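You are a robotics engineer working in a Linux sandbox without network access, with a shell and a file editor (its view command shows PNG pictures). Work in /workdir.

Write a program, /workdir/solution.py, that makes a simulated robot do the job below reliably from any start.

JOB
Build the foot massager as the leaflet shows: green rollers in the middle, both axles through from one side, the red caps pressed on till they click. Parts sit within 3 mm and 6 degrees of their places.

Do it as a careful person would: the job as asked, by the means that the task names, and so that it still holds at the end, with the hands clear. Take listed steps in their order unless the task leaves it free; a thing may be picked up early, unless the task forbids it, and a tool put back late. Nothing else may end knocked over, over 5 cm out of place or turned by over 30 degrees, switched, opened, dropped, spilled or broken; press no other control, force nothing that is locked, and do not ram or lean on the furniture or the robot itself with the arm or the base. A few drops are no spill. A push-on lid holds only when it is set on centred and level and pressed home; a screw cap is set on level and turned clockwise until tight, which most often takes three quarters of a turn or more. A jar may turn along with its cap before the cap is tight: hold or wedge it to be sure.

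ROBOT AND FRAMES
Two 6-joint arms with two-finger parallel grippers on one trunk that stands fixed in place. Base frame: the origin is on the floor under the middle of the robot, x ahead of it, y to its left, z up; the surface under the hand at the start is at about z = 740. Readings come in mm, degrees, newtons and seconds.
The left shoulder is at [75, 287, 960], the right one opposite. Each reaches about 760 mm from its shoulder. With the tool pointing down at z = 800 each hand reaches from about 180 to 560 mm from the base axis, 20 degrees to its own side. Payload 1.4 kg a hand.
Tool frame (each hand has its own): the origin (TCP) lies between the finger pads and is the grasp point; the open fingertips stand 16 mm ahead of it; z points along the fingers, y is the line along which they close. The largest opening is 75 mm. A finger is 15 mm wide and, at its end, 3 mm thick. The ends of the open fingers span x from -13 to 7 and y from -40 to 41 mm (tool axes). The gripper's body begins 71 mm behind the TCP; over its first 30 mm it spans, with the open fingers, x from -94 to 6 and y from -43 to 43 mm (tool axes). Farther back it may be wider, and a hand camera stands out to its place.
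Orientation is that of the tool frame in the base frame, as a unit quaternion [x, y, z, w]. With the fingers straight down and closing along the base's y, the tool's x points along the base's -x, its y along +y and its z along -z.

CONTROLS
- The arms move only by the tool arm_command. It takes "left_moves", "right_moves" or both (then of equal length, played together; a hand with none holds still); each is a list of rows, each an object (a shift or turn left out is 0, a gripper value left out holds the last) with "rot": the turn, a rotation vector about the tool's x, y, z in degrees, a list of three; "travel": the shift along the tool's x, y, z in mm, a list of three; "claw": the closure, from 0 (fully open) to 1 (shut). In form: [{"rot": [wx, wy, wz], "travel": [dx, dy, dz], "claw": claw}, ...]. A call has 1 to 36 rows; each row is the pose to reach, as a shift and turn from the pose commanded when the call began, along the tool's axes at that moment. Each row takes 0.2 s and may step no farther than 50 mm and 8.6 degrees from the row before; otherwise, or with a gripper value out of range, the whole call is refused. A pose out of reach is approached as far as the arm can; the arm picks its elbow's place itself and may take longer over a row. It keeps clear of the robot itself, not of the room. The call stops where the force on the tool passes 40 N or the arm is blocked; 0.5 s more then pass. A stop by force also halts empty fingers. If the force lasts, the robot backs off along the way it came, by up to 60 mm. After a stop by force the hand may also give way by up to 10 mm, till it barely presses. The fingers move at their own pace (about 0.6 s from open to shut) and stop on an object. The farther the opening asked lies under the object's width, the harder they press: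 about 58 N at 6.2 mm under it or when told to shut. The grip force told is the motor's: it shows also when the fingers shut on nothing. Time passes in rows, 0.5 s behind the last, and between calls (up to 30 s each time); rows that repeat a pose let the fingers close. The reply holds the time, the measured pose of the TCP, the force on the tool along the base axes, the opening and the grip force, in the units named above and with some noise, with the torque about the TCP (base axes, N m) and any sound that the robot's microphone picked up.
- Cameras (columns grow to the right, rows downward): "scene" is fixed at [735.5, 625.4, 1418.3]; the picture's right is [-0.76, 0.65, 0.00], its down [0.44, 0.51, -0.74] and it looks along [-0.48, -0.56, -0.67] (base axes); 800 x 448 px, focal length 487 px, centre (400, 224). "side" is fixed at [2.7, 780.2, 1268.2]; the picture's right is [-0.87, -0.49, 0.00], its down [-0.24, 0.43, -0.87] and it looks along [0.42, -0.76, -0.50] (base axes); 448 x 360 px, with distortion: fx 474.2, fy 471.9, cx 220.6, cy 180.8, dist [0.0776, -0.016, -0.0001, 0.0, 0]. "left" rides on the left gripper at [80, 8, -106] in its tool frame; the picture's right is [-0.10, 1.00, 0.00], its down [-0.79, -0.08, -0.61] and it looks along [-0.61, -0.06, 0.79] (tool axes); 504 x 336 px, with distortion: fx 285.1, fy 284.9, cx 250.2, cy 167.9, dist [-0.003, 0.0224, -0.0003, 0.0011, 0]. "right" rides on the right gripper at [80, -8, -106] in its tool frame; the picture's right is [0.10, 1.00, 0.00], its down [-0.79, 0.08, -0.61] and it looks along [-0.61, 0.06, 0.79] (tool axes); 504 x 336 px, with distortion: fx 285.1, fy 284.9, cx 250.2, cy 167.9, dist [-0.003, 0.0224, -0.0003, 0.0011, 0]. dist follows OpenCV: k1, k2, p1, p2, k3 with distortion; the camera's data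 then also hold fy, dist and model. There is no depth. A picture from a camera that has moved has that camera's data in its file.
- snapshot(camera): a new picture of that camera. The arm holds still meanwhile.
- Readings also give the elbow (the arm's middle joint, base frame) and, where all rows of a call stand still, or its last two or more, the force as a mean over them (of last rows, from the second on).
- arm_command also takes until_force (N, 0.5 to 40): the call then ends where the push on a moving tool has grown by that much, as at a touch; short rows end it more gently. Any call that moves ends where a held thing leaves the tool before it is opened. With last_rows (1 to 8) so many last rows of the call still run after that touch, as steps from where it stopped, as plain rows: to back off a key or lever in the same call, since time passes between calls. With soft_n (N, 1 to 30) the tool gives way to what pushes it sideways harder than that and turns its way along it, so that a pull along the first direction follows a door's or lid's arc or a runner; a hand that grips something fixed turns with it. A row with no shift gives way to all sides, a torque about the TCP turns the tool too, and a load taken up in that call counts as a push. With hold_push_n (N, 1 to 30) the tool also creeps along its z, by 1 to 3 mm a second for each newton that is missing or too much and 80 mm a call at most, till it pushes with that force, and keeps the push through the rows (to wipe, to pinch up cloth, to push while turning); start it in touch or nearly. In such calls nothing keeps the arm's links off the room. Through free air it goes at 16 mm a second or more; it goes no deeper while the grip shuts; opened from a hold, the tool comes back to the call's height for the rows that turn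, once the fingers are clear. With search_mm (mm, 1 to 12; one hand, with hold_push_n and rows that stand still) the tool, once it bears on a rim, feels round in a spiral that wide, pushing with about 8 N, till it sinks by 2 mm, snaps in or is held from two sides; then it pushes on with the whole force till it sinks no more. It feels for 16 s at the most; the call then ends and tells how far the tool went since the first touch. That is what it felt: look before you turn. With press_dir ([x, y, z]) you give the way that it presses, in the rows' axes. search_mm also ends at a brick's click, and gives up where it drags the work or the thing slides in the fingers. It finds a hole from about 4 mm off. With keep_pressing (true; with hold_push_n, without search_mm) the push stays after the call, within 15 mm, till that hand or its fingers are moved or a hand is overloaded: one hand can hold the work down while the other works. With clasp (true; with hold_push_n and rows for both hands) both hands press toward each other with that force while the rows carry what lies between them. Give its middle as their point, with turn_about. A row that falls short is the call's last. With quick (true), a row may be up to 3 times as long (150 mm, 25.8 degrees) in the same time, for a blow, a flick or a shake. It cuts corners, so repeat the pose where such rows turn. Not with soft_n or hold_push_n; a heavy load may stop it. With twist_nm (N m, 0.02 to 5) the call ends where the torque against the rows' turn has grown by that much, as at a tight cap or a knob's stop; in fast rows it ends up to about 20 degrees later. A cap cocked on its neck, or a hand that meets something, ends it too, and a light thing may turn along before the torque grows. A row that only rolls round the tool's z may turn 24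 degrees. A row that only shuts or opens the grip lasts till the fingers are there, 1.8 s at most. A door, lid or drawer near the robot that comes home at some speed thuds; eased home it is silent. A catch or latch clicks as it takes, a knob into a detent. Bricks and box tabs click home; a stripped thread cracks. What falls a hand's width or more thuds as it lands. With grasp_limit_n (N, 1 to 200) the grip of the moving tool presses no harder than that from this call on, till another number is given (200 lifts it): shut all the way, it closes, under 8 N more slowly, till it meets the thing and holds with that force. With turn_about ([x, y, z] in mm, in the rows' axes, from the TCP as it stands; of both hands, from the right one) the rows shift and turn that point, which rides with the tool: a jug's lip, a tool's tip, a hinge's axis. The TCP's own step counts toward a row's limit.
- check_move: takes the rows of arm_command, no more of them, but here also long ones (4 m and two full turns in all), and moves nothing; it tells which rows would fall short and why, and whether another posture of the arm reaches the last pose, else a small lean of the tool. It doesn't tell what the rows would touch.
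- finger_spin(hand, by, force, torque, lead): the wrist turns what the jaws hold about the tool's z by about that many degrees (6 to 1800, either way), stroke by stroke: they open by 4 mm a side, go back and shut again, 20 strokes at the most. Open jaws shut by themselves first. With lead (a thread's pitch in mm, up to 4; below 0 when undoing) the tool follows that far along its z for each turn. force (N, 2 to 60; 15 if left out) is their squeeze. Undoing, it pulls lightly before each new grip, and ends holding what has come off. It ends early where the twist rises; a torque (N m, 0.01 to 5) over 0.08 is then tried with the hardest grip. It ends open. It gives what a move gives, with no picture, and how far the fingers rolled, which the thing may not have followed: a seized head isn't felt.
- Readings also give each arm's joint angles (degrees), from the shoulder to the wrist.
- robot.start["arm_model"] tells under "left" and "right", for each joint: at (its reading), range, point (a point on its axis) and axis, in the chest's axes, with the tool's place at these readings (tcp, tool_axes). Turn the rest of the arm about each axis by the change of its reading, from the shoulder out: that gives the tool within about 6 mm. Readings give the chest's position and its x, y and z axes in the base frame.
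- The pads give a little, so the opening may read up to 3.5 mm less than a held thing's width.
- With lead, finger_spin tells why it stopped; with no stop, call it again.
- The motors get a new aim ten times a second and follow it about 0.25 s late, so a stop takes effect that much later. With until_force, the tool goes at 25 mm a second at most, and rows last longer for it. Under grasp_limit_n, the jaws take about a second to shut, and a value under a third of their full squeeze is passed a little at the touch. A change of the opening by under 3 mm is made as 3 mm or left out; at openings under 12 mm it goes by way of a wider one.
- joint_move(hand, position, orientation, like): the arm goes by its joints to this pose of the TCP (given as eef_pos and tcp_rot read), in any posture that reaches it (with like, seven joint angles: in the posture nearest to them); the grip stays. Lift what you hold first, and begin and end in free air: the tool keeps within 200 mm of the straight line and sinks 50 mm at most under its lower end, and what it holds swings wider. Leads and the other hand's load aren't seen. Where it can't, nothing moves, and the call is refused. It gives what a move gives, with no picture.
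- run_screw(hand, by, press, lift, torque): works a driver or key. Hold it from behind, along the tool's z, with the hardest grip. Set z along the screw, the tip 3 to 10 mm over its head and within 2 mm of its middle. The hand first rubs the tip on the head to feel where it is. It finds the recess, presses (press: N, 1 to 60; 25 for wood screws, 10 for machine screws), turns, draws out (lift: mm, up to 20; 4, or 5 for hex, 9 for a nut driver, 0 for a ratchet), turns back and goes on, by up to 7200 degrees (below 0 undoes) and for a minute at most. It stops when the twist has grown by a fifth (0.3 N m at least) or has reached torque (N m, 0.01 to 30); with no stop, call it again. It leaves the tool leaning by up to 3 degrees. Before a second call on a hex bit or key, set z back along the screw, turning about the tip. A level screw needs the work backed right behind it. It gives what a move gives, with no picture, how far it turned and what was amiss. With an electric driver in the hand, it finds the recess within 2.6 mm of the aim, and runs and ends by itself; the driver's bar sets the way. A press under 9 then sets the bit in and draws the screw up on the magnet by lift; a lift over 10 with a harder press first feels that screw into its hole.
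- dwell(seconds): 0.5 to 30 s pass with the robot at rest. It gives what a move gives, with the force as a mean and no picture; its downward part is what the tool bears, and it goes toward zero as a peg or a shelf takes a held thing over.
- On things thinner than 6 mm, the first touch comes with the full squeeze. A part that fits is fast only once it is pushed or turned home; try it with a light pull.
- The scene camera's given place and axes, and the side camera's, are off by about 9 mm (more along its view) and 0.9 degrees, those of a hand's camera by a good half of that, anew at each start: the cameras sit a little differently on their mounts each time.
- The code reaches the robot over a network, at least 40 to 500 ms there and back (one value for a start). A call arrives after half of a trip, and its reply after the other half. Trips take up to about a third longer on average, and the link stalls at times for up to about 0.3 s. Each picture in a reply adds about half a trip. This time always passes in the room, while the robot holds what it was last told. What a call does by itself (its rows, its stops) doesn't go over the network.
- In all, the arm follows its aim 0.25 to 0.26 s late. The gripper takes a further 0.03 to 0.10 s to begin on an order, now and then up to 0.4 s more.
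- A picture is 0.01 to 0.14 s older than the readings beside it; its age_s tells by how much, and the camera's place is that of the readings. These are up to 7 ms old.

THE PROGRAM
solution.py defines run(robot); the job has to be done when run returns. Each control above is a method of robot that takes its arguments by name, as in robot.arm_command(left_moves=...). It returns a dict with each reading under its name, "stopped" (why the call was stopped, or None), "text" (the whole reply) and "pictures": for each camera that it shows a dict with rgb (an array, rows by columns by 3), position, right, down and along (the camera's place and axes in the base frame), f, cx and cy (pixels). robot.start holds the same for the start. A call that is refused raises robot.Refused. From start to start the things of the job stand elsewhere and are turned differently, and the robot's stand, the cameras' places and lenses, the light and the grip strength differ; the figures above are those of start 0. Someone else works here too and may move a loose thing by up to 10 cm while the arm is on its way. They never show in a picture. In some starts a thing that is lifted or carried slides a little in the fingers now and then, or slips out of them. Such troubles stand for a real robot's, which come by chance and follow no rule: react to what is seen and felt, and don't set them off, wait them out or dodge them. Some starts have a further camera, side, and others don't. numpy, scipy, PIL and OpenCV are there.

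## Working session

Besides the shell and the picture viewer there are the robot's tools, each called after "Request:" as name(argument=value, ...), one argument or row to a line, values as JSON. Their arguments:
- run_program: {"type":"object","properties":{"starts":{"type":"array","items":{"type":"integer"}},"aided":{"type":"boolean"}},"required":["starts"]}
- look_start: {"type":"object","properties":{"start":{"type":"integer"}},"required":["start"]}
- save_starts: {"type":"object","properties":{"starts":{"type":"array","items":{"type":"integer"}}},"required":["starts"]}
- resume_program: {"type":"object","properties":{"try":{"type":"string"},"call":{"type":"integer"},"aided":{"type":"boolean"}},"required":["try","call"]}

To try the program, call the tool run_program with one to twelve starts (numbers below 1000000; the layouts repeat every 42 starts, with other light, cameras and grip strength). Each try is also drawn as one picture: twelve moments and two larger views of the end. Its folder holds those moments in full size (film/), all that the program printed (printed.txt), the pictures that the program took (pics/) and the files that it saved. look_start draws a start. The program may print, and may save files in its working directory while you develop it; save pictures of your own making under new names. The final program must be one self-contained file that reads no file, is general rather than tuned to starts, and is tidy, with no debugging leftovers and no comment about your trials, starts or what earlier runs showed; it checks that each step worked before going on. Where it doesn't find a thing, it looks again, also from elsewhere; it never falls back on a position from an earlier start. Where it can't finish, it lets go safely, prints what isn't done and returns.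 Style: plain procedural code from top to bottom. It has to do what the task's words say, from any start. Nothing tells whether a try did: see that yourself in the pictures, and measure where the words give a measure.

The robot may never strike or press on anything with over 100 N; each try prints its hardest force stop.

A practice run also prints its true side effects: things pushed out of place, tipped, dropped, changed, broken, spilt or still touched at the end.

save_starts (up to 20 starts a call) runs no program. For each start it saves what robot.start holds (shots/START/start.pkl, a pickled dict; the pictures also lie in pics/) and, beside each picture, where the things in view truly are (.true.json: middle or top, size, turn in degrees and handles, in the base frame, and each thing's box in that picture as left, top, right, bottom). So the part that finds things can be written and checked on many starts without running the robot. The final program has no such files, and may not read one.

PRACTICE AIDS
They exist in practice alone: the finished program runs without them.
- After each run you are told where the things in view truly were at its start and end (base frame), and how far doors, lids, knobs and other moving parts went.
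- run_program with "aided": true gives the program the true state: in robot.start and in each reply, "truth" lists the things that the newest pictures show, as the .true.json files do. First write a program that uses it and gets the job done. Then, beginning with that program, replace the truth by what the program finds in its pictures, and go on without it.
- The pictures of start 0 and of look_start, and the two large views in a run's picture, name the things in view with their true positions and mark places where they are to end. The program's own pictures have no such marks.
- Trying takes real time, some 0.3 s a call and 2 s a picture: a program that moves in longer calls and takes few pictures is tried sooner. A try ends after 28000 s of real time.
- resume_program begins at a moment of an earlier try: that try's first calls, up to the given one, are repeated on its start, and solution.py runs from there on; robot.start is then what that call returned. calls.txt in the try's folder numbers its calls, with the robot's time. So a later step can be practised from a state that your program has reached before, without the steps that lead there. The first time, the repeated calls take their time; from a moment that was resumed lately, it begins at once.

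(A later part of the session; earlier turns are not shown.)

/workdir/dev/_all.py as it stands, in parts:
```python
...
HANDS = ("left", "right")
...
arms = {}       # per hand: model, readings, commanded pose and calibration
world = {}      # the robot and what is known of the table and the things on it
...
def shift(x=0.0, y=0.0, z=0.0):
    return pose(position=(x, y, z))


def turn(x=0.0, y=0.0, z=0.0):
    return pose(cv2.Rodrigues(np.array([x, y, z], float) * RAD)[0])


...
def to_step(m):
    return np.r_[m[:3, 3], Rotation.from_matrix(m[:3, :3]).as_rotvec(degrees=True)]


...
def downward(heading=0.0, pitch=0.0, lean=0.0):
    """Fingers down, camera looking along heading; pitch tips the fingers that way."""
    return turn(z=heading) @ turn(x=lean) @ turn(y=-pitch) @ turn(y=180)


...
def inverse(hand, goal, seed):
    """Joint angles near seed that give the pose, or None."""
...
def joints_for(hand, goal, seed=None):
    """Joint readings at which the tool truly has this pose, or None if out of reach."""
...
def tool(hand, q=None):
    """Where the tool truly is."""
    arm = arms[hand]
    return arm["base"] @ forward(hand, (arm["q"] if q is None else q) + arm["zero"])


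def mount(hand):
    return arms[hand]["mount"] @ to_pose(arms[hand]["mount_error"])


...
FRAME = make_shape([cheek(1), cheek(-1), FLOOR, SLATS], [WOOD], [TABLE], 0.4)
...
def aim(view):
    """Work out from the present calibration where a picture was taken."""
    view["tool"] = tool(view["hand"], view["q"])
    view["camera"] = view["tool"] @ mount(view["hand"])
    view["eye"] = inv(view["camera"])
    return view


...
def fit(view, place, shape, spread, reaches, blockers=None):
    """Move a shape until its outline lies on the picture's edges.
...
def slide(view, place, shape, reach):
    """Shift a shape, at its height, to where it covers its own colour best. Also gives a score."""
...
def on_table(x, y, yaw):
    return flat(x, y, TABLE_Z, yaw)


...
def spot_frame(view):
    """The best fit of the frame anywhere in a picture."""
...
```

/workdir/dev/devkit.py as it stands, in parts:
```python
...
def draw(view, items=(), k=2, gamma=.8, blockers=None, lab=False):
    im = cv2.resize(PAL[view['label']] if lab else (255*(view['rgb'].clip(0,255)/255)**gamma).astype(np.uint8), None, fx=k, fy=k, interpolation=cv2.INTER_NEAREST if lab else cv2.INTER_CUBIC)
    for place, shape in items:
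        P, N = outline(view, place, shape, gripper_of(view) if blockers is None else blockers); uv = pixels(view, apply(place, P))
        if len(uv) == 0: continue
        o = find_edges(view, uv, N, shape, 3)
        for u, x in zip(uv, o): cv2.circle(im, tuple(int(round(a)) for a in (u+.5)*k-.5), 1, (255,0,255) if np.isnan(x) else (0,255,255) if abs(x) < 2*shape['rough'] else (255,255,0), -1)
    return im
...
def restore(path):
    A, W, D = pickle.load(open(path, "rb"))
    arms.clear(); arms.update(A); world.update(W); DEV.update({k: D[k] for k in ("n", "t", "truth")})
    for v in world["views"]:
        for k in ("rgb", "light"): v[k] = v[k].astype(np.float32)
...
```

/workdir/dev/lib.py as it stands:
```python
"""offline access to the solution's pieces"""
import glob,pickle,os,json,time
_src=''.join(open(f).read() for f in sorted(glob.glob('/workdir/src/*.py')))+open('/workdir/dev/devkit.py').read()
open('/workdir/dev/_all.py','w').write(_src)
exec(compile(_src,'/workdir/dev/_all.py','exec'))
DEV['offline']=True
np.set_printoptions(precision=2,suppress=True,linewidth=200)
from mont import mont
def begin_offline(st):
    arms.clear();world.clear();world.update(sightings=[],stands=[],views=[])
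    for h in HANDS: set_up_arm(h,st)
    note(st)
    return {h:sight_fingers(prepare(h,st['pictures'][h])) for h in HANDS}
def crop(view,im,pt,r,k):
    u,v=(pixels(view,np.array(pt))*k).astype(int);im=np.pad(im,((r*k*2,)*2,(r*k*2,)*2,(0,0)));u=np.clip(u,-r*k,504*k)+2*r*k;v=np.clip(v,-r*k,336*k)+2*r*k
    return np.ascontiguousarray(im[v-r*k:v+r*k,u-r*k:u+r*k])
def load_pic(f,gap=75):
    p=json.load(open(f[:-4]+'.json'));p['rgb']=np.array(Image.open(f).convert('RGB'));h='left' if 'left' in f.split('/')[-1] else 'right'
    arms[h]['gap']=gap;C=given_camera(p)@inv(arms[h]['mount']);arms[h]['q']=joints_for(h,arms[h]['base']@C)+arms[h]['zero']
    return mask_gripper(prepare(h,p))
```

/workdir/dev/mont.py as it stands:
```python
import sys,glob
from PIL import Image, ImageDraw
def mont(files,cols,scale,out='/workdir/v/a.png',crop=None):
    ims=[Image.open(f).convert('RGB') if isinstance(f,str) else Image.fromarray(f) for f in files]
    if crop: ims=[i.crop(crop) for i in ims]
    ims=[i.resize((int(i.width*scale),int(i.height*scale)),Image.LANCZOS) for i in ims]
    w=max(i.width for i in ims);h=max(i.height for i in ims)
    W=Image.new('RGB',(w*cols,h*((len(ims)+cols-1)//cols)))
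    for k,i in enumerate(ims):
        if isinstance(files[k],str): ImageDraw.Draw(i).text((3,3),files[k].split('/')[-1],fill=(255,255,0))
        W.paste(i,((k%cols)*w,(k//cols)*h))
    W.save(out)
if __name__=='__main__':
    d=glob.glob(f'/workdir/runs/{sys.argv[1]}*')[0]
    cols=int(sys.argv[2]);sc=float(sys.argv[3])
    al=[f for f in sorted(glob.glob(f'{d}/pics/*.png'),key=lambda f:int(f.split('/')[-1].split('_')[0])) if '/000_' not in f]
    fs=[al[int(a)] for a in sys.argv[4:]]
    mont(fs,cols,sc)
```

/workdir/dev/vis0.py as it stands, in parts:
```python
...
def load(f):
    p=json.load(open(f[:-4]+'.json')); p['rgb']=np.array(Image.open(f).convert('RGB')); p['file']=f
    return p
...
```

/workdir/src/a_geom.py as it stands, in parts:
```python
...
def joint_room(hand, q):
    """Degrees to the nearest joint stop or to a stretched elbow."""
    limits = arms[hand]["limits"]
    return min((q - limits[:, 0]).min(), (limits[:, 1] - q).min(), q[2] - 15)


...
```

```bash
cd /workdir && cat runs/011_start20/log.txt; awk '/^--- /{n=$2} n>=35 && n<=54' runs/011_start20/texts.txt | grep -v '^left\|^chest\|torque\|finger' | cut -c1-300
```

```text
[26 40s] spotted 150.06 [486.8 118.2 734.3]
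[30 54s] [ 40.7  54.9  36.3  70.5  86.7 112.9] [ 40.8  54.9  36.3  70.4  86.7 112.9]
[30 54s] frame seen right 165 0.97 [25.5 31.2 23.1  2.3 -6.  -3.9]
[34 60s] [50.  44.  62.1 49.2 98.5 72.4] [50.  44.  62.2 49.2 98.5 72.4]
[34 60s] frame seen right 168 0.88 [-3.7 -0.8  2.  -0.5 -0.8 -0.2]
[38 66s] [41.  55.3 31.9 73.7 80.6 53.4] [41.  55.3 31.6 73.6 80.6 53.5]
[38 66s] frame seen right 168 0.91 [16.2 -0.8 11.7  0.1 -2.1  0. ]
[42 72s] [45.  45.6 58.6 53.1 88.3  2.3] [45.  45.6 58.7 53.1 88.3  2.3]
[42 72s] frame seen right 197 0.98 [-0.6 -0.1  0.1 -0.4  0.5 -0.2]
[46 78s] [ 39.2  52.6  38.1  71.7  79.6 -34.3] [ 39.2  52.7  38.   71.8  79.6 -34.3]
[46 78s] frame seen right 150 0.84 [ 1.7  1.3 -1.  -0.2  0.3  0. ]
[50 84s] [ 29.5  65.1  30.8  65.5  59.8 -74.6] [ 29.4  66.4  30.8  65.9  59.9 -74.5]
[50 84s] frame not in view
[54 91s] [ 49.   44.3  59.3  50.2 100.1 -89.2] [ 49.   44.3  59.8  50.3 100.1 -89.3]
[54 91s] frame seen right 159 0.90 [-16.4   1.5 -13.8  -0.6   1.6  -0.1]
[54 91s] CHECKPOINT studied
[54 91s] real 70.98
--- 35
t: 63.3
right_eef_pos: [419.9, 93.9, 953.8]
right_tcp_rot: [0.095, 0.978, 0.177, 0.053]
right_force: [-7.9, -4.9, -3.9]
right_joint angles: [40.9, 55.0, 0.0, 32.5, 73.4, 80.6, 53.5]
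right_elbow: [239.1, -145.0, 1111.1]
right joints allow a turn about the tool's z of: [60.0, -10.0]
--- 36
taken
--- 37
t: 65.8
right_eef_pos: [420.8, 94.4, 955.9]
right_tcp_rot: [0.094, 0.978, 0.179, 0.056]
right_force: [-6.1, -5.4, -2.9]
right_mean force: [-7.4, -5.29, -2.54]
right_joint angles: [40.9, 55.1, 0.0, 32.0, 73.4, 80.6, 53.5]
right_elbow: [239.1, -145.0, 1111.1]
--- 38
taken
--- 39
t: 69.6
right_eef_pos: [416.2, 67.7, 903.4]
right_tcp_rot: [-0.361, 0.911, 0.094, 0.174]
right_force: [4.9, 3.4, 0.6]
right_joint angles: [45.1, 45.3, 0.0, 59.3, 52.8, 88.2, 2.2]
right_elbow: [207.0, -153.2, 1146.0]
right joints allow a turn about the tool's z of: [120.0, -120.0]
--- 40
taken
--- 41
t: 72.1
right_eef_pos: [416.0, 67.7, 903.5]
right_tcp_rot: [-0.361, 0.911, 0.094, 0.174]
right_force: [4.0, 2.6, 0.2]
right_mean force: [3.82, 3.36, 0.52]
right_joint angles: [45.1, 45.3, 0.0, 59.3, 52.8, 88.2, 2.2]
right_elbow: [206.0, -153.0, 1145.8]
--- 42
taken
--- 43
t: 75.4
right_eef_pos: [455.9, 26.8, 934.8]
right_tcp_rot: [-0.599, 0.781, 0.096, 0.147]
right_force: [2.3, 1.4, 0.3]
right_joint angles: [38.9, 52.5, 0.0, 38.5, 71.6, 79.5, -34.5]
right_elbow: [237.8, -155.9, 1120.9]
right joints allow a turn about the tool's z of: [160.0, -80.0]
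--- 44
taken
--- 45
t: 77.9
right_eef_pos: [456.0, 26.6, 934.5]
right_tcp_rot: [-0.599, 0.781, 0.096, 0.147]
right_force: [0.1, 0.6, 0.5]
right_mean force: [-0.23, 0.34, 0.58]
right_joint angles: [38.9, 52.5, 0.0, 38.5, 71.6, 79.5, -34.5]
right_elbow: [239.1, -155.9, 1121.0]
--- 46
taken
--- 47
t: 81.3
right_eef_pos: [543.3, 22.9, 883.4]
right_tcp_rot: [0.777, -0.55, -0.172, -0.253]
right_force: [-27.3, -12.5, -10.2]
right_joint angles: [29.1, 65.6, 0.0, 28.3, 66.3, 59.8, -74.9]
right_elbow: [287.9, -172.9, 1069.2]
right joints allow a turn about the tool's z of: [0.0, -40.0]
--- 48
taken
--- 49
t: 84.4
right_eef_pos: [535.1, 19.2, 860.7]
right_tcp_rot: [0.776, -0.559, -0.183, -0.227]
right_force: [6.5, 3.0, -0.3]
right_mean force: [6.33, 3.25, 0.27]
right_joint angles: [29.2, 67.1, 0.0, 29.7, 66.7, 59.9, -74.8]
right_elbow: [290.0, -171.9, 1062.9]
--- 50
taken
--- 51
t: 88.7
right_eef_pos: [481.2, 73.2, 942.5]
right_tcp_rot: [0.9, -0.363, 0.158, -0.181]
right_force: [4.8, 4.4, 1.7]
right_joint angles: [48.9, 44.5, 0.0, 59.0, 50.5, 100.0, -89.5]
right_elbow: [195.0, -144.9, 1148.2]
right joints allow a turn about the tool's z of: [70.0, -20.0]
--- 52
taken
--- 53
t: 91.3
right_eef_pos: [479.9, 71.8, 939.9]
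right_tcp_rot: [0.901, -0.363, 0.156, -0.177]
right_force: [4.0, 4.9, 1.5]
right_mean force: [4.47, 4.69, 1.46]
right_joint angles: [48.9, 44.5, 0.0, 59.5, 50.5, 100.0, -89.5]
right_elbow: [195.0, -144.9, 1148.2]
--- 54
taken
```

```bash
cd /workdir/dev && cat > t22.py <<'E'
from lib import *
P='../runs/011_start20/state_studied.pkl'
restore(P)
D=pickle.load(open(P,'rb'))[2]
for t in D['trace'][14:24]: print(t['n'],t['hand'],t['rows'],'goal',t['goal'],'q',t['q'],'d',t['q']-t['goal'])
print(world['stands'],arms['right']['zero'],[round(s['misfit']) for s in world['sightings']])
print(arms['right']['points'],arms['right']['at'])
F=on_table(*world['stands'][0]);ims=[]
for i in range(14,28):
    v=world['views'][i]
    f=spot_frame(v)
    if not f['score']: print(i,'none');ims.append(draw(v,[(F,FRAME)],k=1));continue
    p=f['place']
    if (inv(F)@p)[0,0]<0:p=p@turn(z=180)
    cam=F@inv(p)@v['camera']
    T=inv(arms['right']['base'])@cam@inv(mount('right'))
    q=inverse('right',T,v['q'])
    print(i,f['agree'],round(f['share'],2),v['q'],'cam err',to_step(inv(v['camera'])@cam),'dq',None if q is None else q-v['q'])
    ims.append(draw(v,[(F,FRAME),(p,FRAME)],k=1))
mont(ims,4,.8)
E
OMP_NUM_THREADS=1 python3 t22.py
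```

```text
27 right 18 goal [ 40.94  55.14  35.91  71.25  86.85 113.18] q [ 40.81  55.61  34.95  71.05  86.67 112.96] d [-0.12  0.47 -0.97 -0.2  -0.19 -0.22]
31 right 10 goal [50.04 43.7  62.98 47.84 98.56 72.09] q [50.1  44.16 62.   49.17 98.55 72.44] d [ 0.06  0.46 -0.98  1.32 -0.01  0.35]
35 right 8 goal [40.99 56.62 29.69 74.84 80.34 53.61] q [41.06 54.88 32.85 73.09 80.55 53.6 ] d [ 0.06 -1.74  3.16 -1.76  0.21 -0.01]
39 right 12 goal [44.94 44.52 59.67 52.2  88.    1.9 ] q [44.95 45.23 59.49 52.52 88.11  2.27] d [ 0.01  0.71 -0.17  0.32  0.11  0.36]
43 right 9 goal [ 39.1   52.04  39.14  71.06  79.66 -34.32] q [ 39.06  52.57  38.38  71.64  79.53 -34.45] d [-0.03  0.52 -0.76  0.58 -0.13 -0.13]
47 right 10 goal [ 29.21  66.11  24.3   76.56  59.56 -74.88] q [ 29.27  65.7   28.16  66.3   59.77 -74.89] d [  0.06  -0.41   3.86 -10.26   0.21  -0.01]
51 right 9 goal [ 48.64  44.57  53.8   60.44  98.01 -88.85] q [ 48.78  44.56  58.96  50.41 100.08 -89.46] d [  0.14  -0.01   5.17 -10.03   2.07  -0.61]
[array([490.94,  94.3 ,  40.77]), array([477.99,  85.63,  40.78])] [-0.78  1.48 -2.05  6.41  2.37 -0.1 ] [0, 0, 0, 3, 15, 512, 3, 4, 319]
[[  60.  -300.1  919.3]
 [  75.8 -312.3  960.2]
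 [  94.6 -326.9 1223.1]
 [ 290.9 -479.1 1267.5]
 [ 323.  -504.  1194.2]
 [ 292.1 -480.4 1158.2]] [-37.79   5.17  88.45  85.43  90.39 -37.75]
14 164 0.96 [ 40.74  54.89  36.29  70.45  86.68 112.89] cam err [-1.27 -1.34 -1.1  -0.36  0.23  0.16] dq [-0.5   0.84 -0.98  5.81  2.86  0.16]
15 164 0.96 [ 40.75  54.89  36.28  70.44  86.67 112.89] cam err [-1.39 -1.3  -1.01 -0.34  0.25  0.17] dq [-0.51  0.73 -0.74  5.66  2.84  0.15]
16 169 0.89 [50.02 44.05 62.12 49.16 98.52 72.4 ] cam err [ 3.28 -0.81  1.97  0.06 -0.28 -0.42] dq [-0.71  3.07 -4.69  7.94  2.53 -0.1 ]
17 168 0.88 [50.04 44.03 62.15 49.15 98.52 72.39] cam err [ 3.   -1.38  1.91 -0.05 -0.24 -0.33] dq [-0.67  2.84 -4.19  7.55  2.61 -0.04]
18 170 0.92 [41.   55.34 31.86 73.72 80.57 53.44] cam err [-4.24 -7.78  1.4   0.84 -0.93 -0.44] dq [-0.58 -1.22  4.98  3.38  2.46  0.15]
19 168 0.92 [40.98 55.3  31.57 73.62 80.57 53.45] cam err [-2.66 -3.87 -2.39 -0.52  0.31  0.19] dq [-0.59 -2.65  5.93  1.92  2.56  0.12]
20 198 0.98 [45.02 45.6  58.63 53.05 88.26  2.27] cam err [-0.9  -0.85  0.84 -0.08  0.19  0.09] dq [-0.91  1.49 -1.82  6.1   2.12 -0.27]
21 199 0.99 [45.03 45.57 58.66 53.05 88.26  2.26] cam err [-0.78 -0.89  0.87 -0.09  0.18  0.09] dq [-0.89  1.48 -1.8   6.08  2.14 -0.25]
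22 155 0.87 [ 39.23  52.62  38.08  71.73  79.62 -34.34] cam err [ 0.29 -2.23 -1.63 -0.38 -0.02  0.04] dq [-1.01 -0.07  0.87  4.78  2.07 -0.25]
23 154 0.86 [ 39.21  52.65  38.05  71.75  79.61 -34.35] cam err [ 0.12 -2.62 -1.79 -0.45  0.01  0.07] dq [-1.07 -0.2   1.13  4.63  1.98 -0.29]
24 none
25 none
26 162 0.92 [ 49.04  44.34  59.33  50.25 100.14 -89.24] cam err [-10.85  -2.49 -10.18  -0.15  -1.21  -0.51] dq [-1.45  3.53 -8.13  9.03  1.87 -0.69]
27 162 0.95 [ 49.05  44.31  59.8   50.27 100.13 -89.26] cam err [-2.58 -6.28 -0.32 -0.55  0.54  0.35] dq [-1.47  2.95 -4.7   8.16  1.65 -0.67]
```

View /workdir/runs/011_start20/film.png

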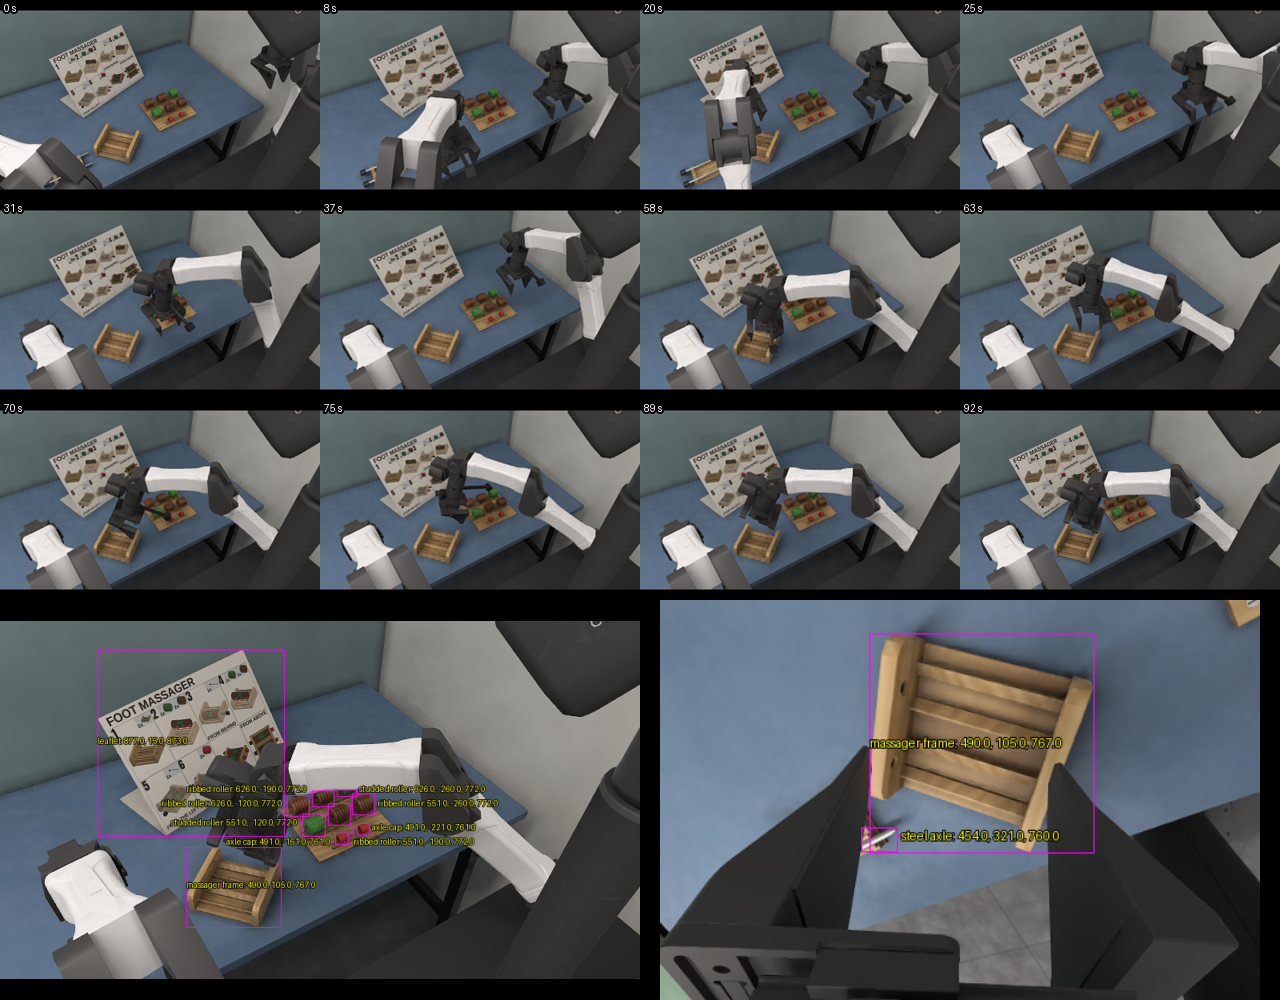

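```bash
cd /workdir/dev && cat > t23.py <<'E'
from lib import *
P='../runs/011_start20/state_studied.pkl'
restore(P)
F=on_table(*world['stands'][0]);ims=[]
from scipy.optimize import minimize
for i in (24,25):
    v=world['views'][i];q0=v['q'].copy();c0=v['camera'].copy()
    ims.append(draw(v,[(F,FRAME)],k=1))
    best=None
    for d3 in (-8,-4,0,4,8):
      for d4 in (-16,-12,-8,-4,0,4,8,12,16):
        v['q']=q0+[0,0,d3,d4,0,0];aim(v)
        p,s=slide(v,F,FRAME,60)
        f=fit(v,p,FRAME,[30,30,30,6,6,6],[14,10,8,6,4,3,2,2])
        if best is None or f['agree']*f['share']>best[0]: best=(f['agree']*f['share'],f,v['q'].copy())
    v['q']=best[2];aim(v);p=best[1]['place']
    cam=F@inv(p)@v['camera']
    T=inv(arms['right']['base'])@cam@inv(mount('right'))
    q=inverse('right',T,q0)
    print(i,best[1]['agree'],best[1]['share'],'read',q0,'true-zero',None if q is None else q-arms['right']['zero'],to_step(inv(c0)@cam), 'tcp',(cam@inv(mount('right')))[:3,3],(c0@inv(mount('right')))[:3,3])
    ims.append(draw(v,[(p,FRAME)],k=1))
print(tool('right',np.array([ 29.21 , 66.11,  24.3 ,  76.56 , 59.56 ,-74.88]))[:3,3])
mont(ims,2,1)
E
OMP_NUM_THREADS=1 python3 t23.py
```

```text
24 100 0.5076142131979695 read [ 29.46  65.11  30.8   65.49  59.84 -74.65] true-zero [ 29.33  59.19  50.58  58.2   59.85 -74.35] [ 36.77 -32.25   7.38   1.     2.36   6.21] tcp [499.62 -20.98 818.08] [532.72  -1.6  857.45]
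25 104 0.5502645502645502 read [ 29.43  66.39  30.83  65.94  59.93 -74.52] true-zero [ 29.27  62.22  39.74  61.63  59.13 -75.18] [ 6.56 -3.75  0.42 -0.7   0.53  0.01] tcp [522.22  -7.1  842.16] [529.1   -4.1  845.12]
[510.91 -15.24 874.42]
```

View /workdir/v/a.png

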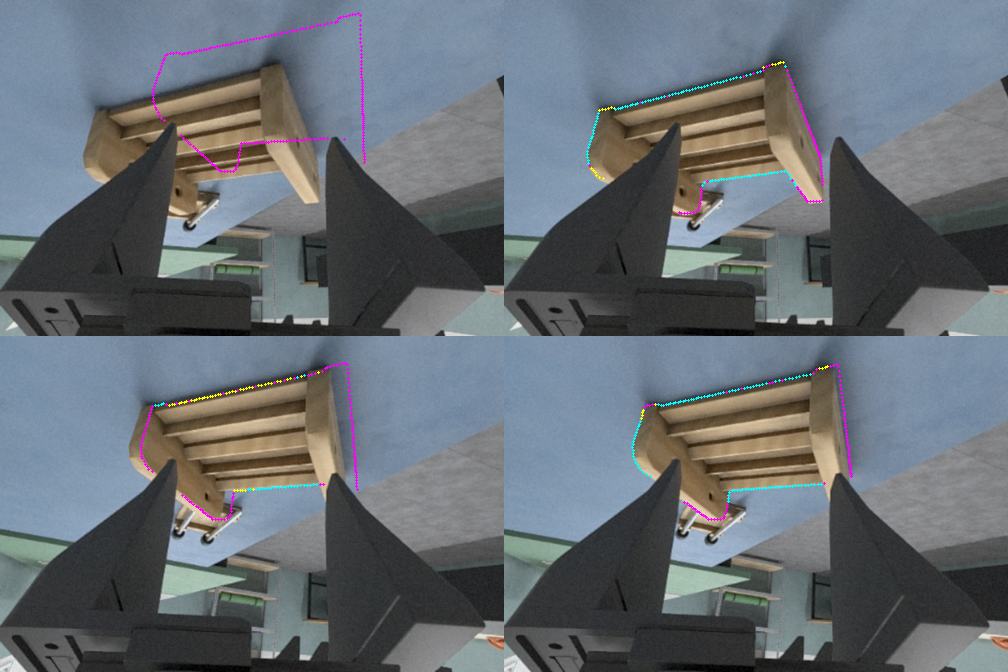

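```bash
cd /workdir && sed -i 's/q\[2\] - 15)/q[2] - 40)/' src/a_geom.py && ls runs/009_start0/pics | grep png | tr '\n' ' '; cd dev; cat > t24.py <<'E'
from lib import *
restore('../runs/010_start2/state_studied.pkl')
mont([draw(v,k=1) for v in world['views'][2:14]],4,.75)
E
python3 t24.py
```

```text
000_left.png 000_right.png 000_scene.png 000_side.png 
```

View /workdir/v/a.png

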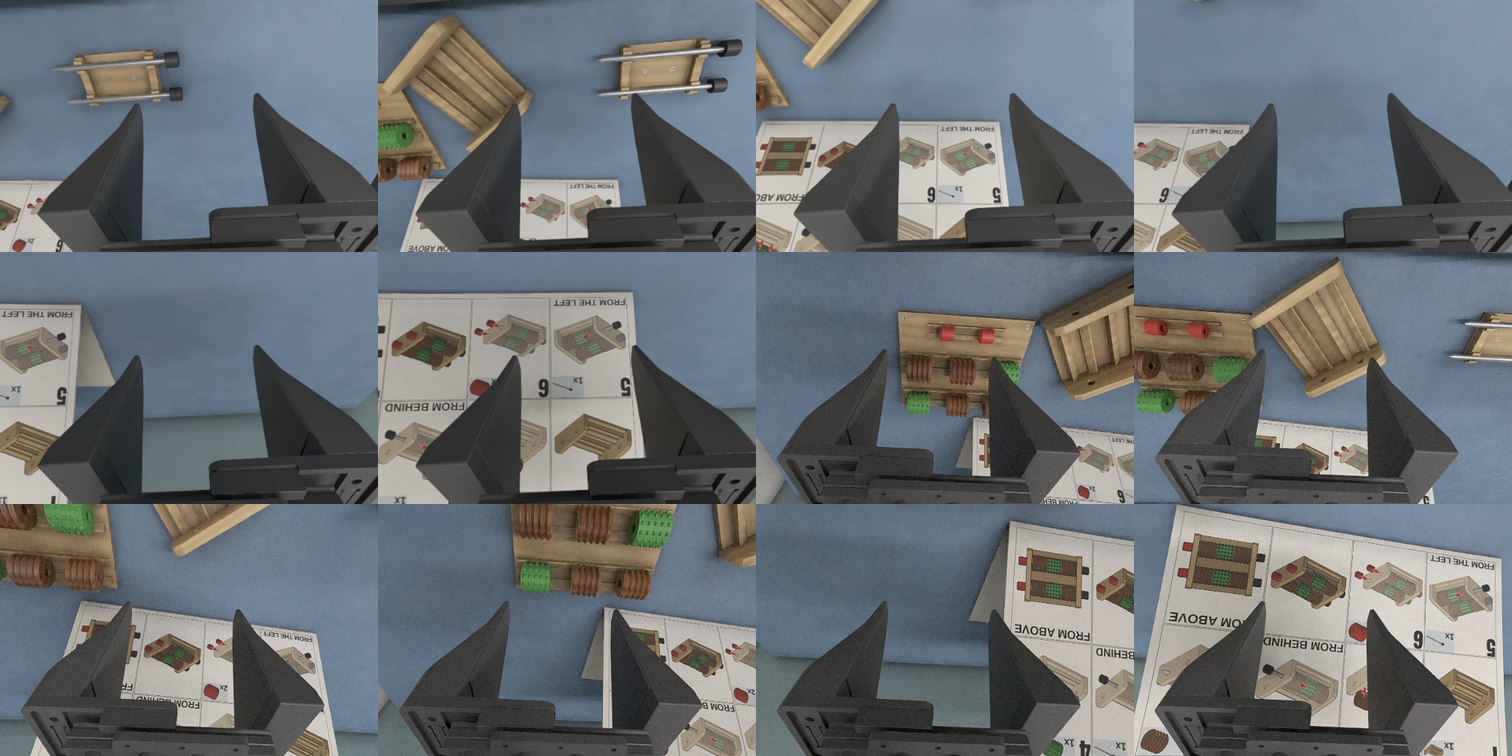

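```bash
cd /workdir/dev && cat > t25.py <<'E'
from lib import *
restore('../runs/010_start2/state_studied.pkl')
for h in HANDS: arms[h].update(zero=np.zeros(6),base=np.eye(4))
def best(hand,p,heading,pitch):
    ok=[l for l in range(-40,41,10) if joints_for(hand,shift(*p)@downward(heading,pitch,l)) is not None]
    return f"{min(ok):3d}..{max(ok):3d}" if ok else "   --   "
opts=[(-90,30),(-90,15),(-90,0),(90,0),(90,-15),(90,-30),(90,-45)]
print('axle heads',opts)
for y in (221,271,321,371,421):
    for x in (254,308,358,408,508):
        print((x,y),*[best('left',(x,y+88,764),h,p) for h,p in opts],sep=' | ')
print('insertion')
for y in (100,200,300):
    for x in (330,400,470,540):
        print((x,y),*[best('left',(x,y,780),h,p) for h,p in opts],sep=' | ')
opts=[(90,45),(90,30),(90,20),(90,0),(-90,0),(-90,-30),(-90,-45)]
print('right',opts)
for y in (-360,-260,-160,-60,40,120):
    for x in (290,400,500,560,626):
        print((x,y),*[best('right',(x,y,775),h,p) for h,p in opts],sep=' | ')
E
OMP_NUM_THREADS=1 python3 t25.py
```

```text
axle heads [(-90, 30), (-90, 15), (-90, 0), (90, 0), (90, -15), (90, -30), (90, -45)]
(254, 221) | -40.. 20 | -40.. 20 | -40.. 20 | -20.. 40 | -30.. 40 | -40.. 40 | -40.. 40
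(308, 221) | -40.. 40 | -40.. 30 | -40.. 30 | -30.. 40 | -40.. 40 | -40.. 40 | -40.. 40
(358, 221) | -40.. 40 | -40.. 40 | -40.. 40 | -40.. 40 | -40.. 40 | -40.. 40 | -40.. 40
(408, 221) | -30.. 40 | -30.. 40 | -30.. 40 | -40.. 30 | -40.. 30 | -40.. 30 | -40.. 30
(508, 221) | -10.. 40 | -10.. 40 | -10.. 40 | -40.. 10 | -40.. 10 | -40.. 10 | -40..  0
(254, 271) | -40..-20 | -40.. 20 | -40.. 20 | -30.. 40 | -40.. 40 | -40.. 40 | -40.. 40
(308, 271) | -40..-10 | -40.. 30 | -40.. 30 | -40.. 40 | -40.. 40 | -40.. 40 | -40.. 40
(358, 271) | -30.. 10 | -40.. 40 | -40.. 40 | -40.. 40 | -40.. 40 | -40.. 30 | -40.. 30
(408, 271) | -20.. 40 | -30.. 40 | -30.. 40 | -40.. 30 | -40.. 30 | -40.. 20 | -40.. 20
(508, 271) | -10.. 40 | -10.. 40 | -10.. 40 | -40.. 10 | -40.. 10 | -40..  0 | -40..-10
(254, 321) | -40..-40 | -40..-20 | -40.. 20 | -40.. 40 | -40.. 40 | -40.. 40 | -40.. 40
(308, 321) | -40..-30 | -40..  0 | -40.. 30 | -40.. 40 | -40.. 40 | -40.. 40 | -40.. 30
(358, 321) | -30..-20 | -30.. 20 | -40.. 40 | -40.. 40 | -40.. 30 | -40.. 30 | -40.. 20
(408, 321) | -20..-10 | -30.. 40 | -30.. 40 | -40.. 30 | -40.. 20 | -40.. 20 | -40.. 10
(508, 321) |   0.. 20 | -10.. 40 | -10.. 40 | -40.. 10 | -40..  0 | -40..-10 | -40..-20
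(254, 371) |    --    | -40..-30 | -40..-20 | -40.. 40 | -40.. 40 | -40.. 40 | -40.. 30
(308, 371) |    --    | -40..-30 | -40..  0 | -40.. 40 | -40.. 40 | -40.. 30 | -40.. 20
(358, 371) |    --    | -30..-20 | -40.. 40 | -40.. 30 | -40.. 30 | -40.. 20 | -40.. 10
(408, 371) |    --    | -20..  0 | -30.. 40 | -40.. 20 | -40.. 20 | -40.. 10 | -40..  0
(508, 371) |    --    |   0.. 40 | -10.. 40 | -40..  0 | -40..-10 | -40..-20 | -40..-40
(254, 421) |    --    |    --    | -40..-40 | -40.. 40 | -40.. 40 | -40.. 30 | -40.. 10
(308, 421) |    --    |    --    | -40..-30 | -40.. 40 | -40.. 30 | -40.. 20 | -40..  0
(358, 421) |    --    | -30..-30 | -30..-20 | -40.. 30 | -40.. 20 | -40.. 10 | -40..-10
(408, 421) |    --    |    --    | -30..  0 | -40.. 20 | -40.. 10 | -40..  0 | -40..-20
(508, 421) |    --    |    --    | -10.. 40 | -40..  0 | -40..-10 | -40..-30 |    --   
insertion
(330, 100) | -40.. 40 | -40.. 40 | -30.. 40 |  20.. 40 | -40.. 40 | -40.. 40 | -40.. 40
(400, 100) | -30.. 40 | -30.. 40 | -20.. 40 |   0.. 30 | -40.. 30 | -40.. 40 | -40.. 40
(470, 100) | -20.. 40 | -10.. 40 | -10.. 40 | -40.. 20 | -40.. 20 | -40.. 30 | -40.. 30
(540, 100) |   0.. 40 |   0.. 40 |  10.. 40 | -40..  0 | -40..  0 | -40.. 10 | -40.. 10
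(330, 200) | -40.. 40 | -40.. 40 | -40.. 40 | -40.. 40 | -40.. 40 | -40.. 40 | -40.. 40
(400, 200) | -30.. 40 | -30.. 40 | -30.. 40 | -40.. 30 | -40.. 30 | -40.. 40 | -40.. 40
(470, 200) | -20.. 40 | -20.. 40 | -20.. 40 | -40.. 20 | -40.. 20 | -40.. 20 | -40.. 30
(540, 200) |   0.. 40 |   0.. 40 |   0.. 40 | -40..  0 | -40..  0 | -40.. 10 | -40.. 10
(330, 300) | -40.. 40 | -40.. 30 | -40.. 40 | -40.. 40 | -40.. 40 | -40.. 40 | -40.. 40
(400, 300) | -30.. 40 | -30.. 40 | -30.. 40 | -40.. 30 | -40.. 30 | -40.. 30 | -40.. 30
(470, 300) | -20.. 40 | -20.. 40 | -20.. 40 | -40.. 20 | -40.. 20 | -40.. 20 | -40.. 10
(540, 300) |   0.. 40 |   0.. 40 |   0.. 40 | -40..  0 | -40..  0 | -40..  0 | -40..-10
right [(90, 45), (90, 30), (90, 20), (90, 0), (-90, 0), (-90, -30), (-90, -45)]
(290, -360) |  30.. 40 |  10.. 40 | -20.. 40 | -20.. 40 | -40.. 40 | -40.. 40 | -40.. 40
(400, -360) |  20.. 20 | -30.. 20 | -40.. 30 | -40.. 30 | -30.. 40 | -20.. 40 | -20.. 40
(500, -360) |   0..  0 | -40.. 10 | -40.. 10 | -40.. 10 | -10.. 40 |   0.. 40 |   0.. 40
(560, -360) | -10..-10 | -40..-10 | -40..  0 | -40..  0 |   0.. 40 |  10.. 40 |  30.. 40
(626, -360) | -40..-30 | -40..-20 | -40..-20 | -40..-20 |  20.. 40 |  30.. 40 |    --   
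(290, -260) | -30.. 40 | -20.. 40 | -20.. 40 | -30.. 40 | -40.. 20 | -40.. 40 | -40.. 40
(400, -260) | -40.. 30 | -40.. 30 | -40.. 30 | -40.. 30 | -30.. 40 | -30.. 40 | -30.. 40
(500, -260) | -40.. 10 | -40.. 10 | -40.. 10 | -40.. 10 | -10.. 40 | -10.. 40 | -10.. 40
(560, -260) | -40..  0 | -40..  0 | -40..  0 | -40..  0 |   0.. 40 |   0.. 40 |  10.. 40
(626, -260) | -40..-20 | -40..-20 | -40..-20 | -40..-20 |  20.. 40 |  20.. 40 |  30.. 40
(290, -160) | -20.. 40 | -30.. 40 | -40.. 40 | -40.. 40 | -40.. 10 | -40.. 30 | -40.. 40
(400, -160) | -40.. 40 | -40.. 30 | -40.. 30 | -40.. 30 | -30.. 40 | -40.. 40 | -40.. 40
(500, -160) | -40.. 20 | -40.. 10 | -40.. 10 | -40.. 10 | -10.. 40 | -20.. 40 | -20.. 40
(560, -160) | -40..  0 | -40..  0 | -40..  0 | -40..-10 |   0.. 40 |   0.. 40 |   0.. 40
(626, -160) | -40..-20 | -40..-20 | -40..-20 | -40..-20 |  20.. 40 |  20.. 40 |  20.. 40
(290, -60) | -40.. 40 | -40.. 40 | -40.. 40 | -40.. 40 | -40..-40 | -40..-30 | -40..-40
(400, -60) | -40.. 40 | -40.. 30 | -40.. 30 | -40.. 20 | -30..-20 | -40.. 40 | -40.. 40
(500, -60) | -40.. 20 | -40.. 10 | -40..  0 | -40..-10 |   0.. 40 | -20.. 40 | -30.. 40
(560, -60) | -40..  0 | -40..-10 | -40..-10 | -40..-20 |  10.. 40 |   0.. 40 |   0.. 40
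(626, -60) | -40..-20 | -40..-20 | -40..-30 | -40..-40 |  30.. 40 |  20.. 40 |  20.. 40
(290, 40) | -40.. 40 | -40.. 40 | -40.. 40 | -40.. 20 |    --    |    --    |    --   
(400, 40) | -40.. 40 | -40.. 20 | -40.. 20 | -40..  0 |    --    |    --    |    --   
(500, 40) | -40.. 10 | -40..  0 | -40..-10 | -40..-30 |    --    |  40.. 40 |  30.. 40
(560, 40) | -40..-10 | -40..-20 | -40..-20 | -40..-40 |    --    |  20.. 40 |  20.. 40
(626, 40) | -40..-30 | -40..-30 | -40..-40 |    --    |    --    |  30.. 40 |  30.. 40
(290, 120) | -40.. 40 | -40.. 40 | -40.. 30 | -40..-10 |    --    |    --    |    --   
(400, 120) | -40.. 30 | -40.. 10 | -40..  0 | -40..-30 |    --    |    --    |    --   
(500, 120) | -40..  0 | -40..-20 | -40..-30 |    --    |    --    |    --    |    --   
(560, 120) | -40..-20 | -40..-30 | -40..-40 |    --    |    --    |    --    |  40.. 40
(626, 120) | -40..-40 |    --    |    --    |    --    |    --    |  40.. 40 |    --   
```

```bash
cd /workdir/dev && cat > t26.py <<'E'
from lib import *
for s in (0,2,20):
    D=pickle.load(open(f'../runs/010_start{s}/state_studied.pkl','rb'))[2]
    for h in HANDS:
        T=[t for t in D['trace'] if t['hand']==h and t['rows']>3 and abs(t['q']-t['goal']).max()<3]
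        out=[]
        for j in range(6):
            A=np.array([[1,t['way'][j]] for t in T if t['way'][j]]);b=np.array([t['aim'][j]-t['q'][j] for t in T if t['way'][j]])
            x=np.linalg.lstsq(A,b,rcond=None)[0];out.append(f"{x[0]:5.2f} {x[1]:4.2f} ±{(b-A@x).std():.2f}")
        print(s,h[0],len(T),' | '.join(out))
D=pickle.load(open(f'../runs/010_start0/state_studied.pkl','rb'))[2]
for t in D['trace'][-24:]:
    print(t['rows'],'want',t['goal']-t['before'],'lead',t['aim']-t['goal'],'err',t['q']-t['goal'],'aim-q',t['aim']-t['q'])
E
OMP_NUM_THREADS=1 python3 t26.py
```

```text
0 l 38  0.02 0.43 ±0.14 |  0.03 0.68 ±0.21 | -0.11 0.56 ±0.35 | -0.06 0.39 ±0.33 | -0.01 0.42 ±0.17 | -0.03 0.37 ±0.20
0 r 15  0.25 0.60 ±0.55 |  0.06 0.84 ±0.49 | -0.11 0.73 ±0.76 |  0.00 0.40 ±0.50 | -0.35 0.02 ±0.73 | -0.03 0.53 ±0.49
2 l 38  0.05 0.37 ±0.12 | -0.03 0.72 ±0.22 |  0.01 0.59 ±0.31 | -0.06 0.38 ±0.19 | -0.05 0.44 ±0.15 | -0.01 0.34 ±0.20
2 r 15  0.03 0.41 ±0.13 | -0.08 0.62 ±0.18 |  0.15 0.46 ±0.37 | -0.16 0.34 ±0.32 |  0.01 0.36 ±0.13 |  0.07 0.22 ±0.21
20 l 38  0.13 0.46 ±0.12 | -0.72 0.63 ±0.39 |  0.33 0.50 ±0.35 |  0.01 0.27 ±0.25 | -0.30 0.44 ±0.21 |  0.01 0.44 ±0.18
20 r 12 -0.02 0.48 ±0.05 | -0.00 0.73 ±0.28 | -0.09 0.43 ±0.43 |  0.17 0.56 ±0.52 |  0.01 0.36 ±0.16 | -0.05 0.36 ±0.16
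4 want [  2.5    8.29 -12.34  -0.19   1.47  10.35] lead [ 0.63  0.73 -0.59 -0.59  0.61  0.7 ] err [ 0.25 -0.38  0.52 -0.65  0.32  0.64] aim-q [ 0.38  1.11 -1.1   0.06  0.29  0.06]
2 want [-0.25  0.38 -0.52  0.65 -0.32 -0.64] lead [-0.38  0.96 -0.9   0.6  -0.28 -0.44] err [ 0.22 -0.08  0.04  0.2   0.13 -0.17] aim-q [-0.6   1.04 -0.93  0.4  -0.41 -0.28]
2 want [-0.22  0.08 -0.04 -0.2  -0.13  0.17] lead [-0.51  0.21 -0.52 -0.32 -0.36  0.42] err [-0.11 -0.12 -0.17  0.17  0.14  0.23] aim-q [-0.4   0.32 -0.35 -0.49 -0.5   0.19]
2 want [ 0.11  0.12  0.17 -0.17 -0.14 -0.23] lead [ 0.42  1.01 -0.01 -0.42 -0.44 -0.48] err [-0.1   0.14 -0.1  -0.22 -0.02 -0.16] aim-q [ 0.51  0.87  0.08 -0.2  -0.42 -0.32]
2 want [ 0.1  -0.14  0.1   0.22  0.02  0.16] lead [ 0.48 -0.68  0.04  0.51 -0.08  0.38] err [ 0.14  0.05 -0.26  0.57 -0.04  0.2 ] aim-q [ 0.34 -0.73  0.3  -0.06 -0.04  0.18]
4 want [ 2.89  2.   -3.03 -0.62  0.59  3.03] lead [ 0.39  0.89 -0.6  -0.63  0.27  0.26] err [-0.06  0.06  0.47 -0.34 -0.29  0.  ] aim-q [ 0.45  0.83 -1.07 -0.29  0.55  0.25]
4 want [ 2.93  2.34 -4.39  0.69  0.86  3.04] lead [ 0.43  0.85 -0.88  0.37  0.44  0.25] err [ 0.14  0.05 -0.11 -0.25  0.12  0.11] aim-q [ 0.29  0.8  -0.77  0.62  0.32  0.14]
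4 want [ 2.57  2.73 -4.53  1.04  0.48  2.74] lead [ 0.34  0.82 -0.81  0.52  0.37  0.19] err [-0.28  0.31 -0.65  0.47 -0.29 -0.44] aim-q [ 0.63  0.51 -0.16  0.05  0.65  0.62]
6 want [-16.11 -12.32  22.6   -7.76  -1.06  -6.45] lead [-0.35 -0.96  0.38 -0.56 -0.16 -0.31] err [ 0.17 -0.12 -0.43  0.31  0.28  0.17] aim-q [-0.52 -0.84  0.81 -0.87 -0.44 -0.48]
2 want [-0.17  0.12  0.43 -0.31 -0.28 -0.17] lead [-0.45  0.71  0.64 -0.75 -0.33 -0.41] err [ 0.15 -0.    0.63 -0.85  0.27  0.14] aim-q [-0.6   0.71  0.01  0.1  -0.6  -0.55]
2 want [-0.15  0.   -0.63  0.85 -0.27 -0.14] lead [-0.54 -0.09 -0.54  0.56 -0.49 -0.49] err [ 0.13 -0.05 -0.19  0.53  0.26  0.17] aim-q [-0.66 -0.05 -0.35  0.03 -0.76 -0.66]
2 want [-0.13  0.05  0.19 -0.53 -0.26 -0.17] lead [-0.61 -0.09  0.38 -0.55 -0.65 -0.59] err [-0.08 -0.12 -0.05 -0.17 -0.25  0.01] aim-q [-0.54  0.03  0.43 -0.39 -0.4  -0.6 ]
2 want [ 0.08  0.12  0.05  0.17  0.25 -0.01] lead [-0.14  0.71  0.01  0.35  0.2  -0.22] err [-0.08 -0.04 -0.06  0.01  0.03 -0.1 ] aim-q [-0.06  0.75  0.07  0.34  0.17 -0.12]
4 want [ 3.49  1.3  -1.84 -0.77  0.64  3.73] lead [ 0.29  0.73 -0.39 -0.46  0.18  0.16] err [-0.11  0.1   0.24 -0.12 -0.29 -0.15] aim-q [ 0.4   0.63 -0.63 -0.33  0.47  0.31]
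4 want [ 3.38  1.49 -2.67 -0.32  1.    3.59] lead [ 0.36  0.67 -0.53 -0.38  0.36  0.25] err [-0.16 -0.08  0.14  0.22 -0.16 -0.46] aim-q [ 0.51  0.76 -0.67 -0.6   0.52  0.71]
4 want [ 3.27  1.99 -3.13 -0.31  0.91  3.71] lead [ 0.45  0.72 -0.62 -0.52  0.45  0.53] err [ 0.02  0.26 -0.13 -0.24 -0.06  0.29] aim-q [ 0.43  0.46 -0.49 -0.27  0.52  0.23]
8 want [  4.51 -22.7   30.51 -12.14   3.94  13.39] lead [ 0.44 -1.03  0.26 -0.37  0.49  0.35] err [-0.16 -0.34 -0.47  0.67 -0.15 -0.05] aim-q [ 0.6  -0.69  0.73 -1.04  0.64  0.4 ]
2 want [ 0.16  0.34  0.47 -0.67  0.15  0.05] lead [ 0.53  0.77  0.54 -0.77  0.58  0.  ] err [-0.02  0.21  0.09 -0.2   0.02 -0.17] aim-q [ 0.56  0.57  0.45 -0.57  0.56  0.17]
2 want [ 0.02 -0.21 -0.09  0.2  -0.02  0.17] lead [ 0.12 -0.95 -0.32  0.15  0.22  0.38] err [-0.02  0.09 -0.03  0.03  0.12 -0.  ] aim-q [ 0.14 -1.04 -0.29  0.12  0.1   0.38]
2 want [ 0.02 -0.09  0.03 -0.03 -0.12  0.  ] lead [ 0.12 -1.01  0.1  -0.27 -0.13  0.  ] err [-0.02 -0.03  0.03 -0.07  0.14  0.04] aim-q [ 0.14 -0.98  0.07 -0.2  -0.28 -0.04]
2 want [ 0.02  0.03 -0.03  0.07 -0.14 -0.04] lead [ 0.12 -0.19  0.1  -0.27 -0.22  0.  ] err [-0.02 -0.01  0.06 -0.12  0.16  0.08] aim-q [ 0.14 -0.18  0.05 -0.14 -0.38 -0.07]
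4 want [ 3.73  2.5  -3.09 -0.36  1.07  3.56] lead [ 0.55  0.61 -0.3  -0.67  0.39  0.38] err [-0.01  0.06  0.61 -0.51 -0.02  0.08] aim-q [ 0.56  0.55 -0.91 -0.16  0.4   0.3 ]
4 want [ 3.41  2.7  -4.14  0.41  1.2   3.22] lead [ 0.56  0.58 -0.67  0.44  0.4   0.33] err [ 0.07 -0.23  0.53 -0.48 -0.11  0.07] aim-q [ 0.48  0.81 -1.19  0.92  0.5   0.26]
4 want [ 3.04  3.23 -4.53  0.77  1.23  2.92] lead [ 0.51  0.71 -0.98  0.73  0.46  0.29] err [ 0.18  0.03 -0.4   0.45  0.25 -0.04] aim-q [ 0.33  0.68 -0.58  0.27  0.21  0.33]
```

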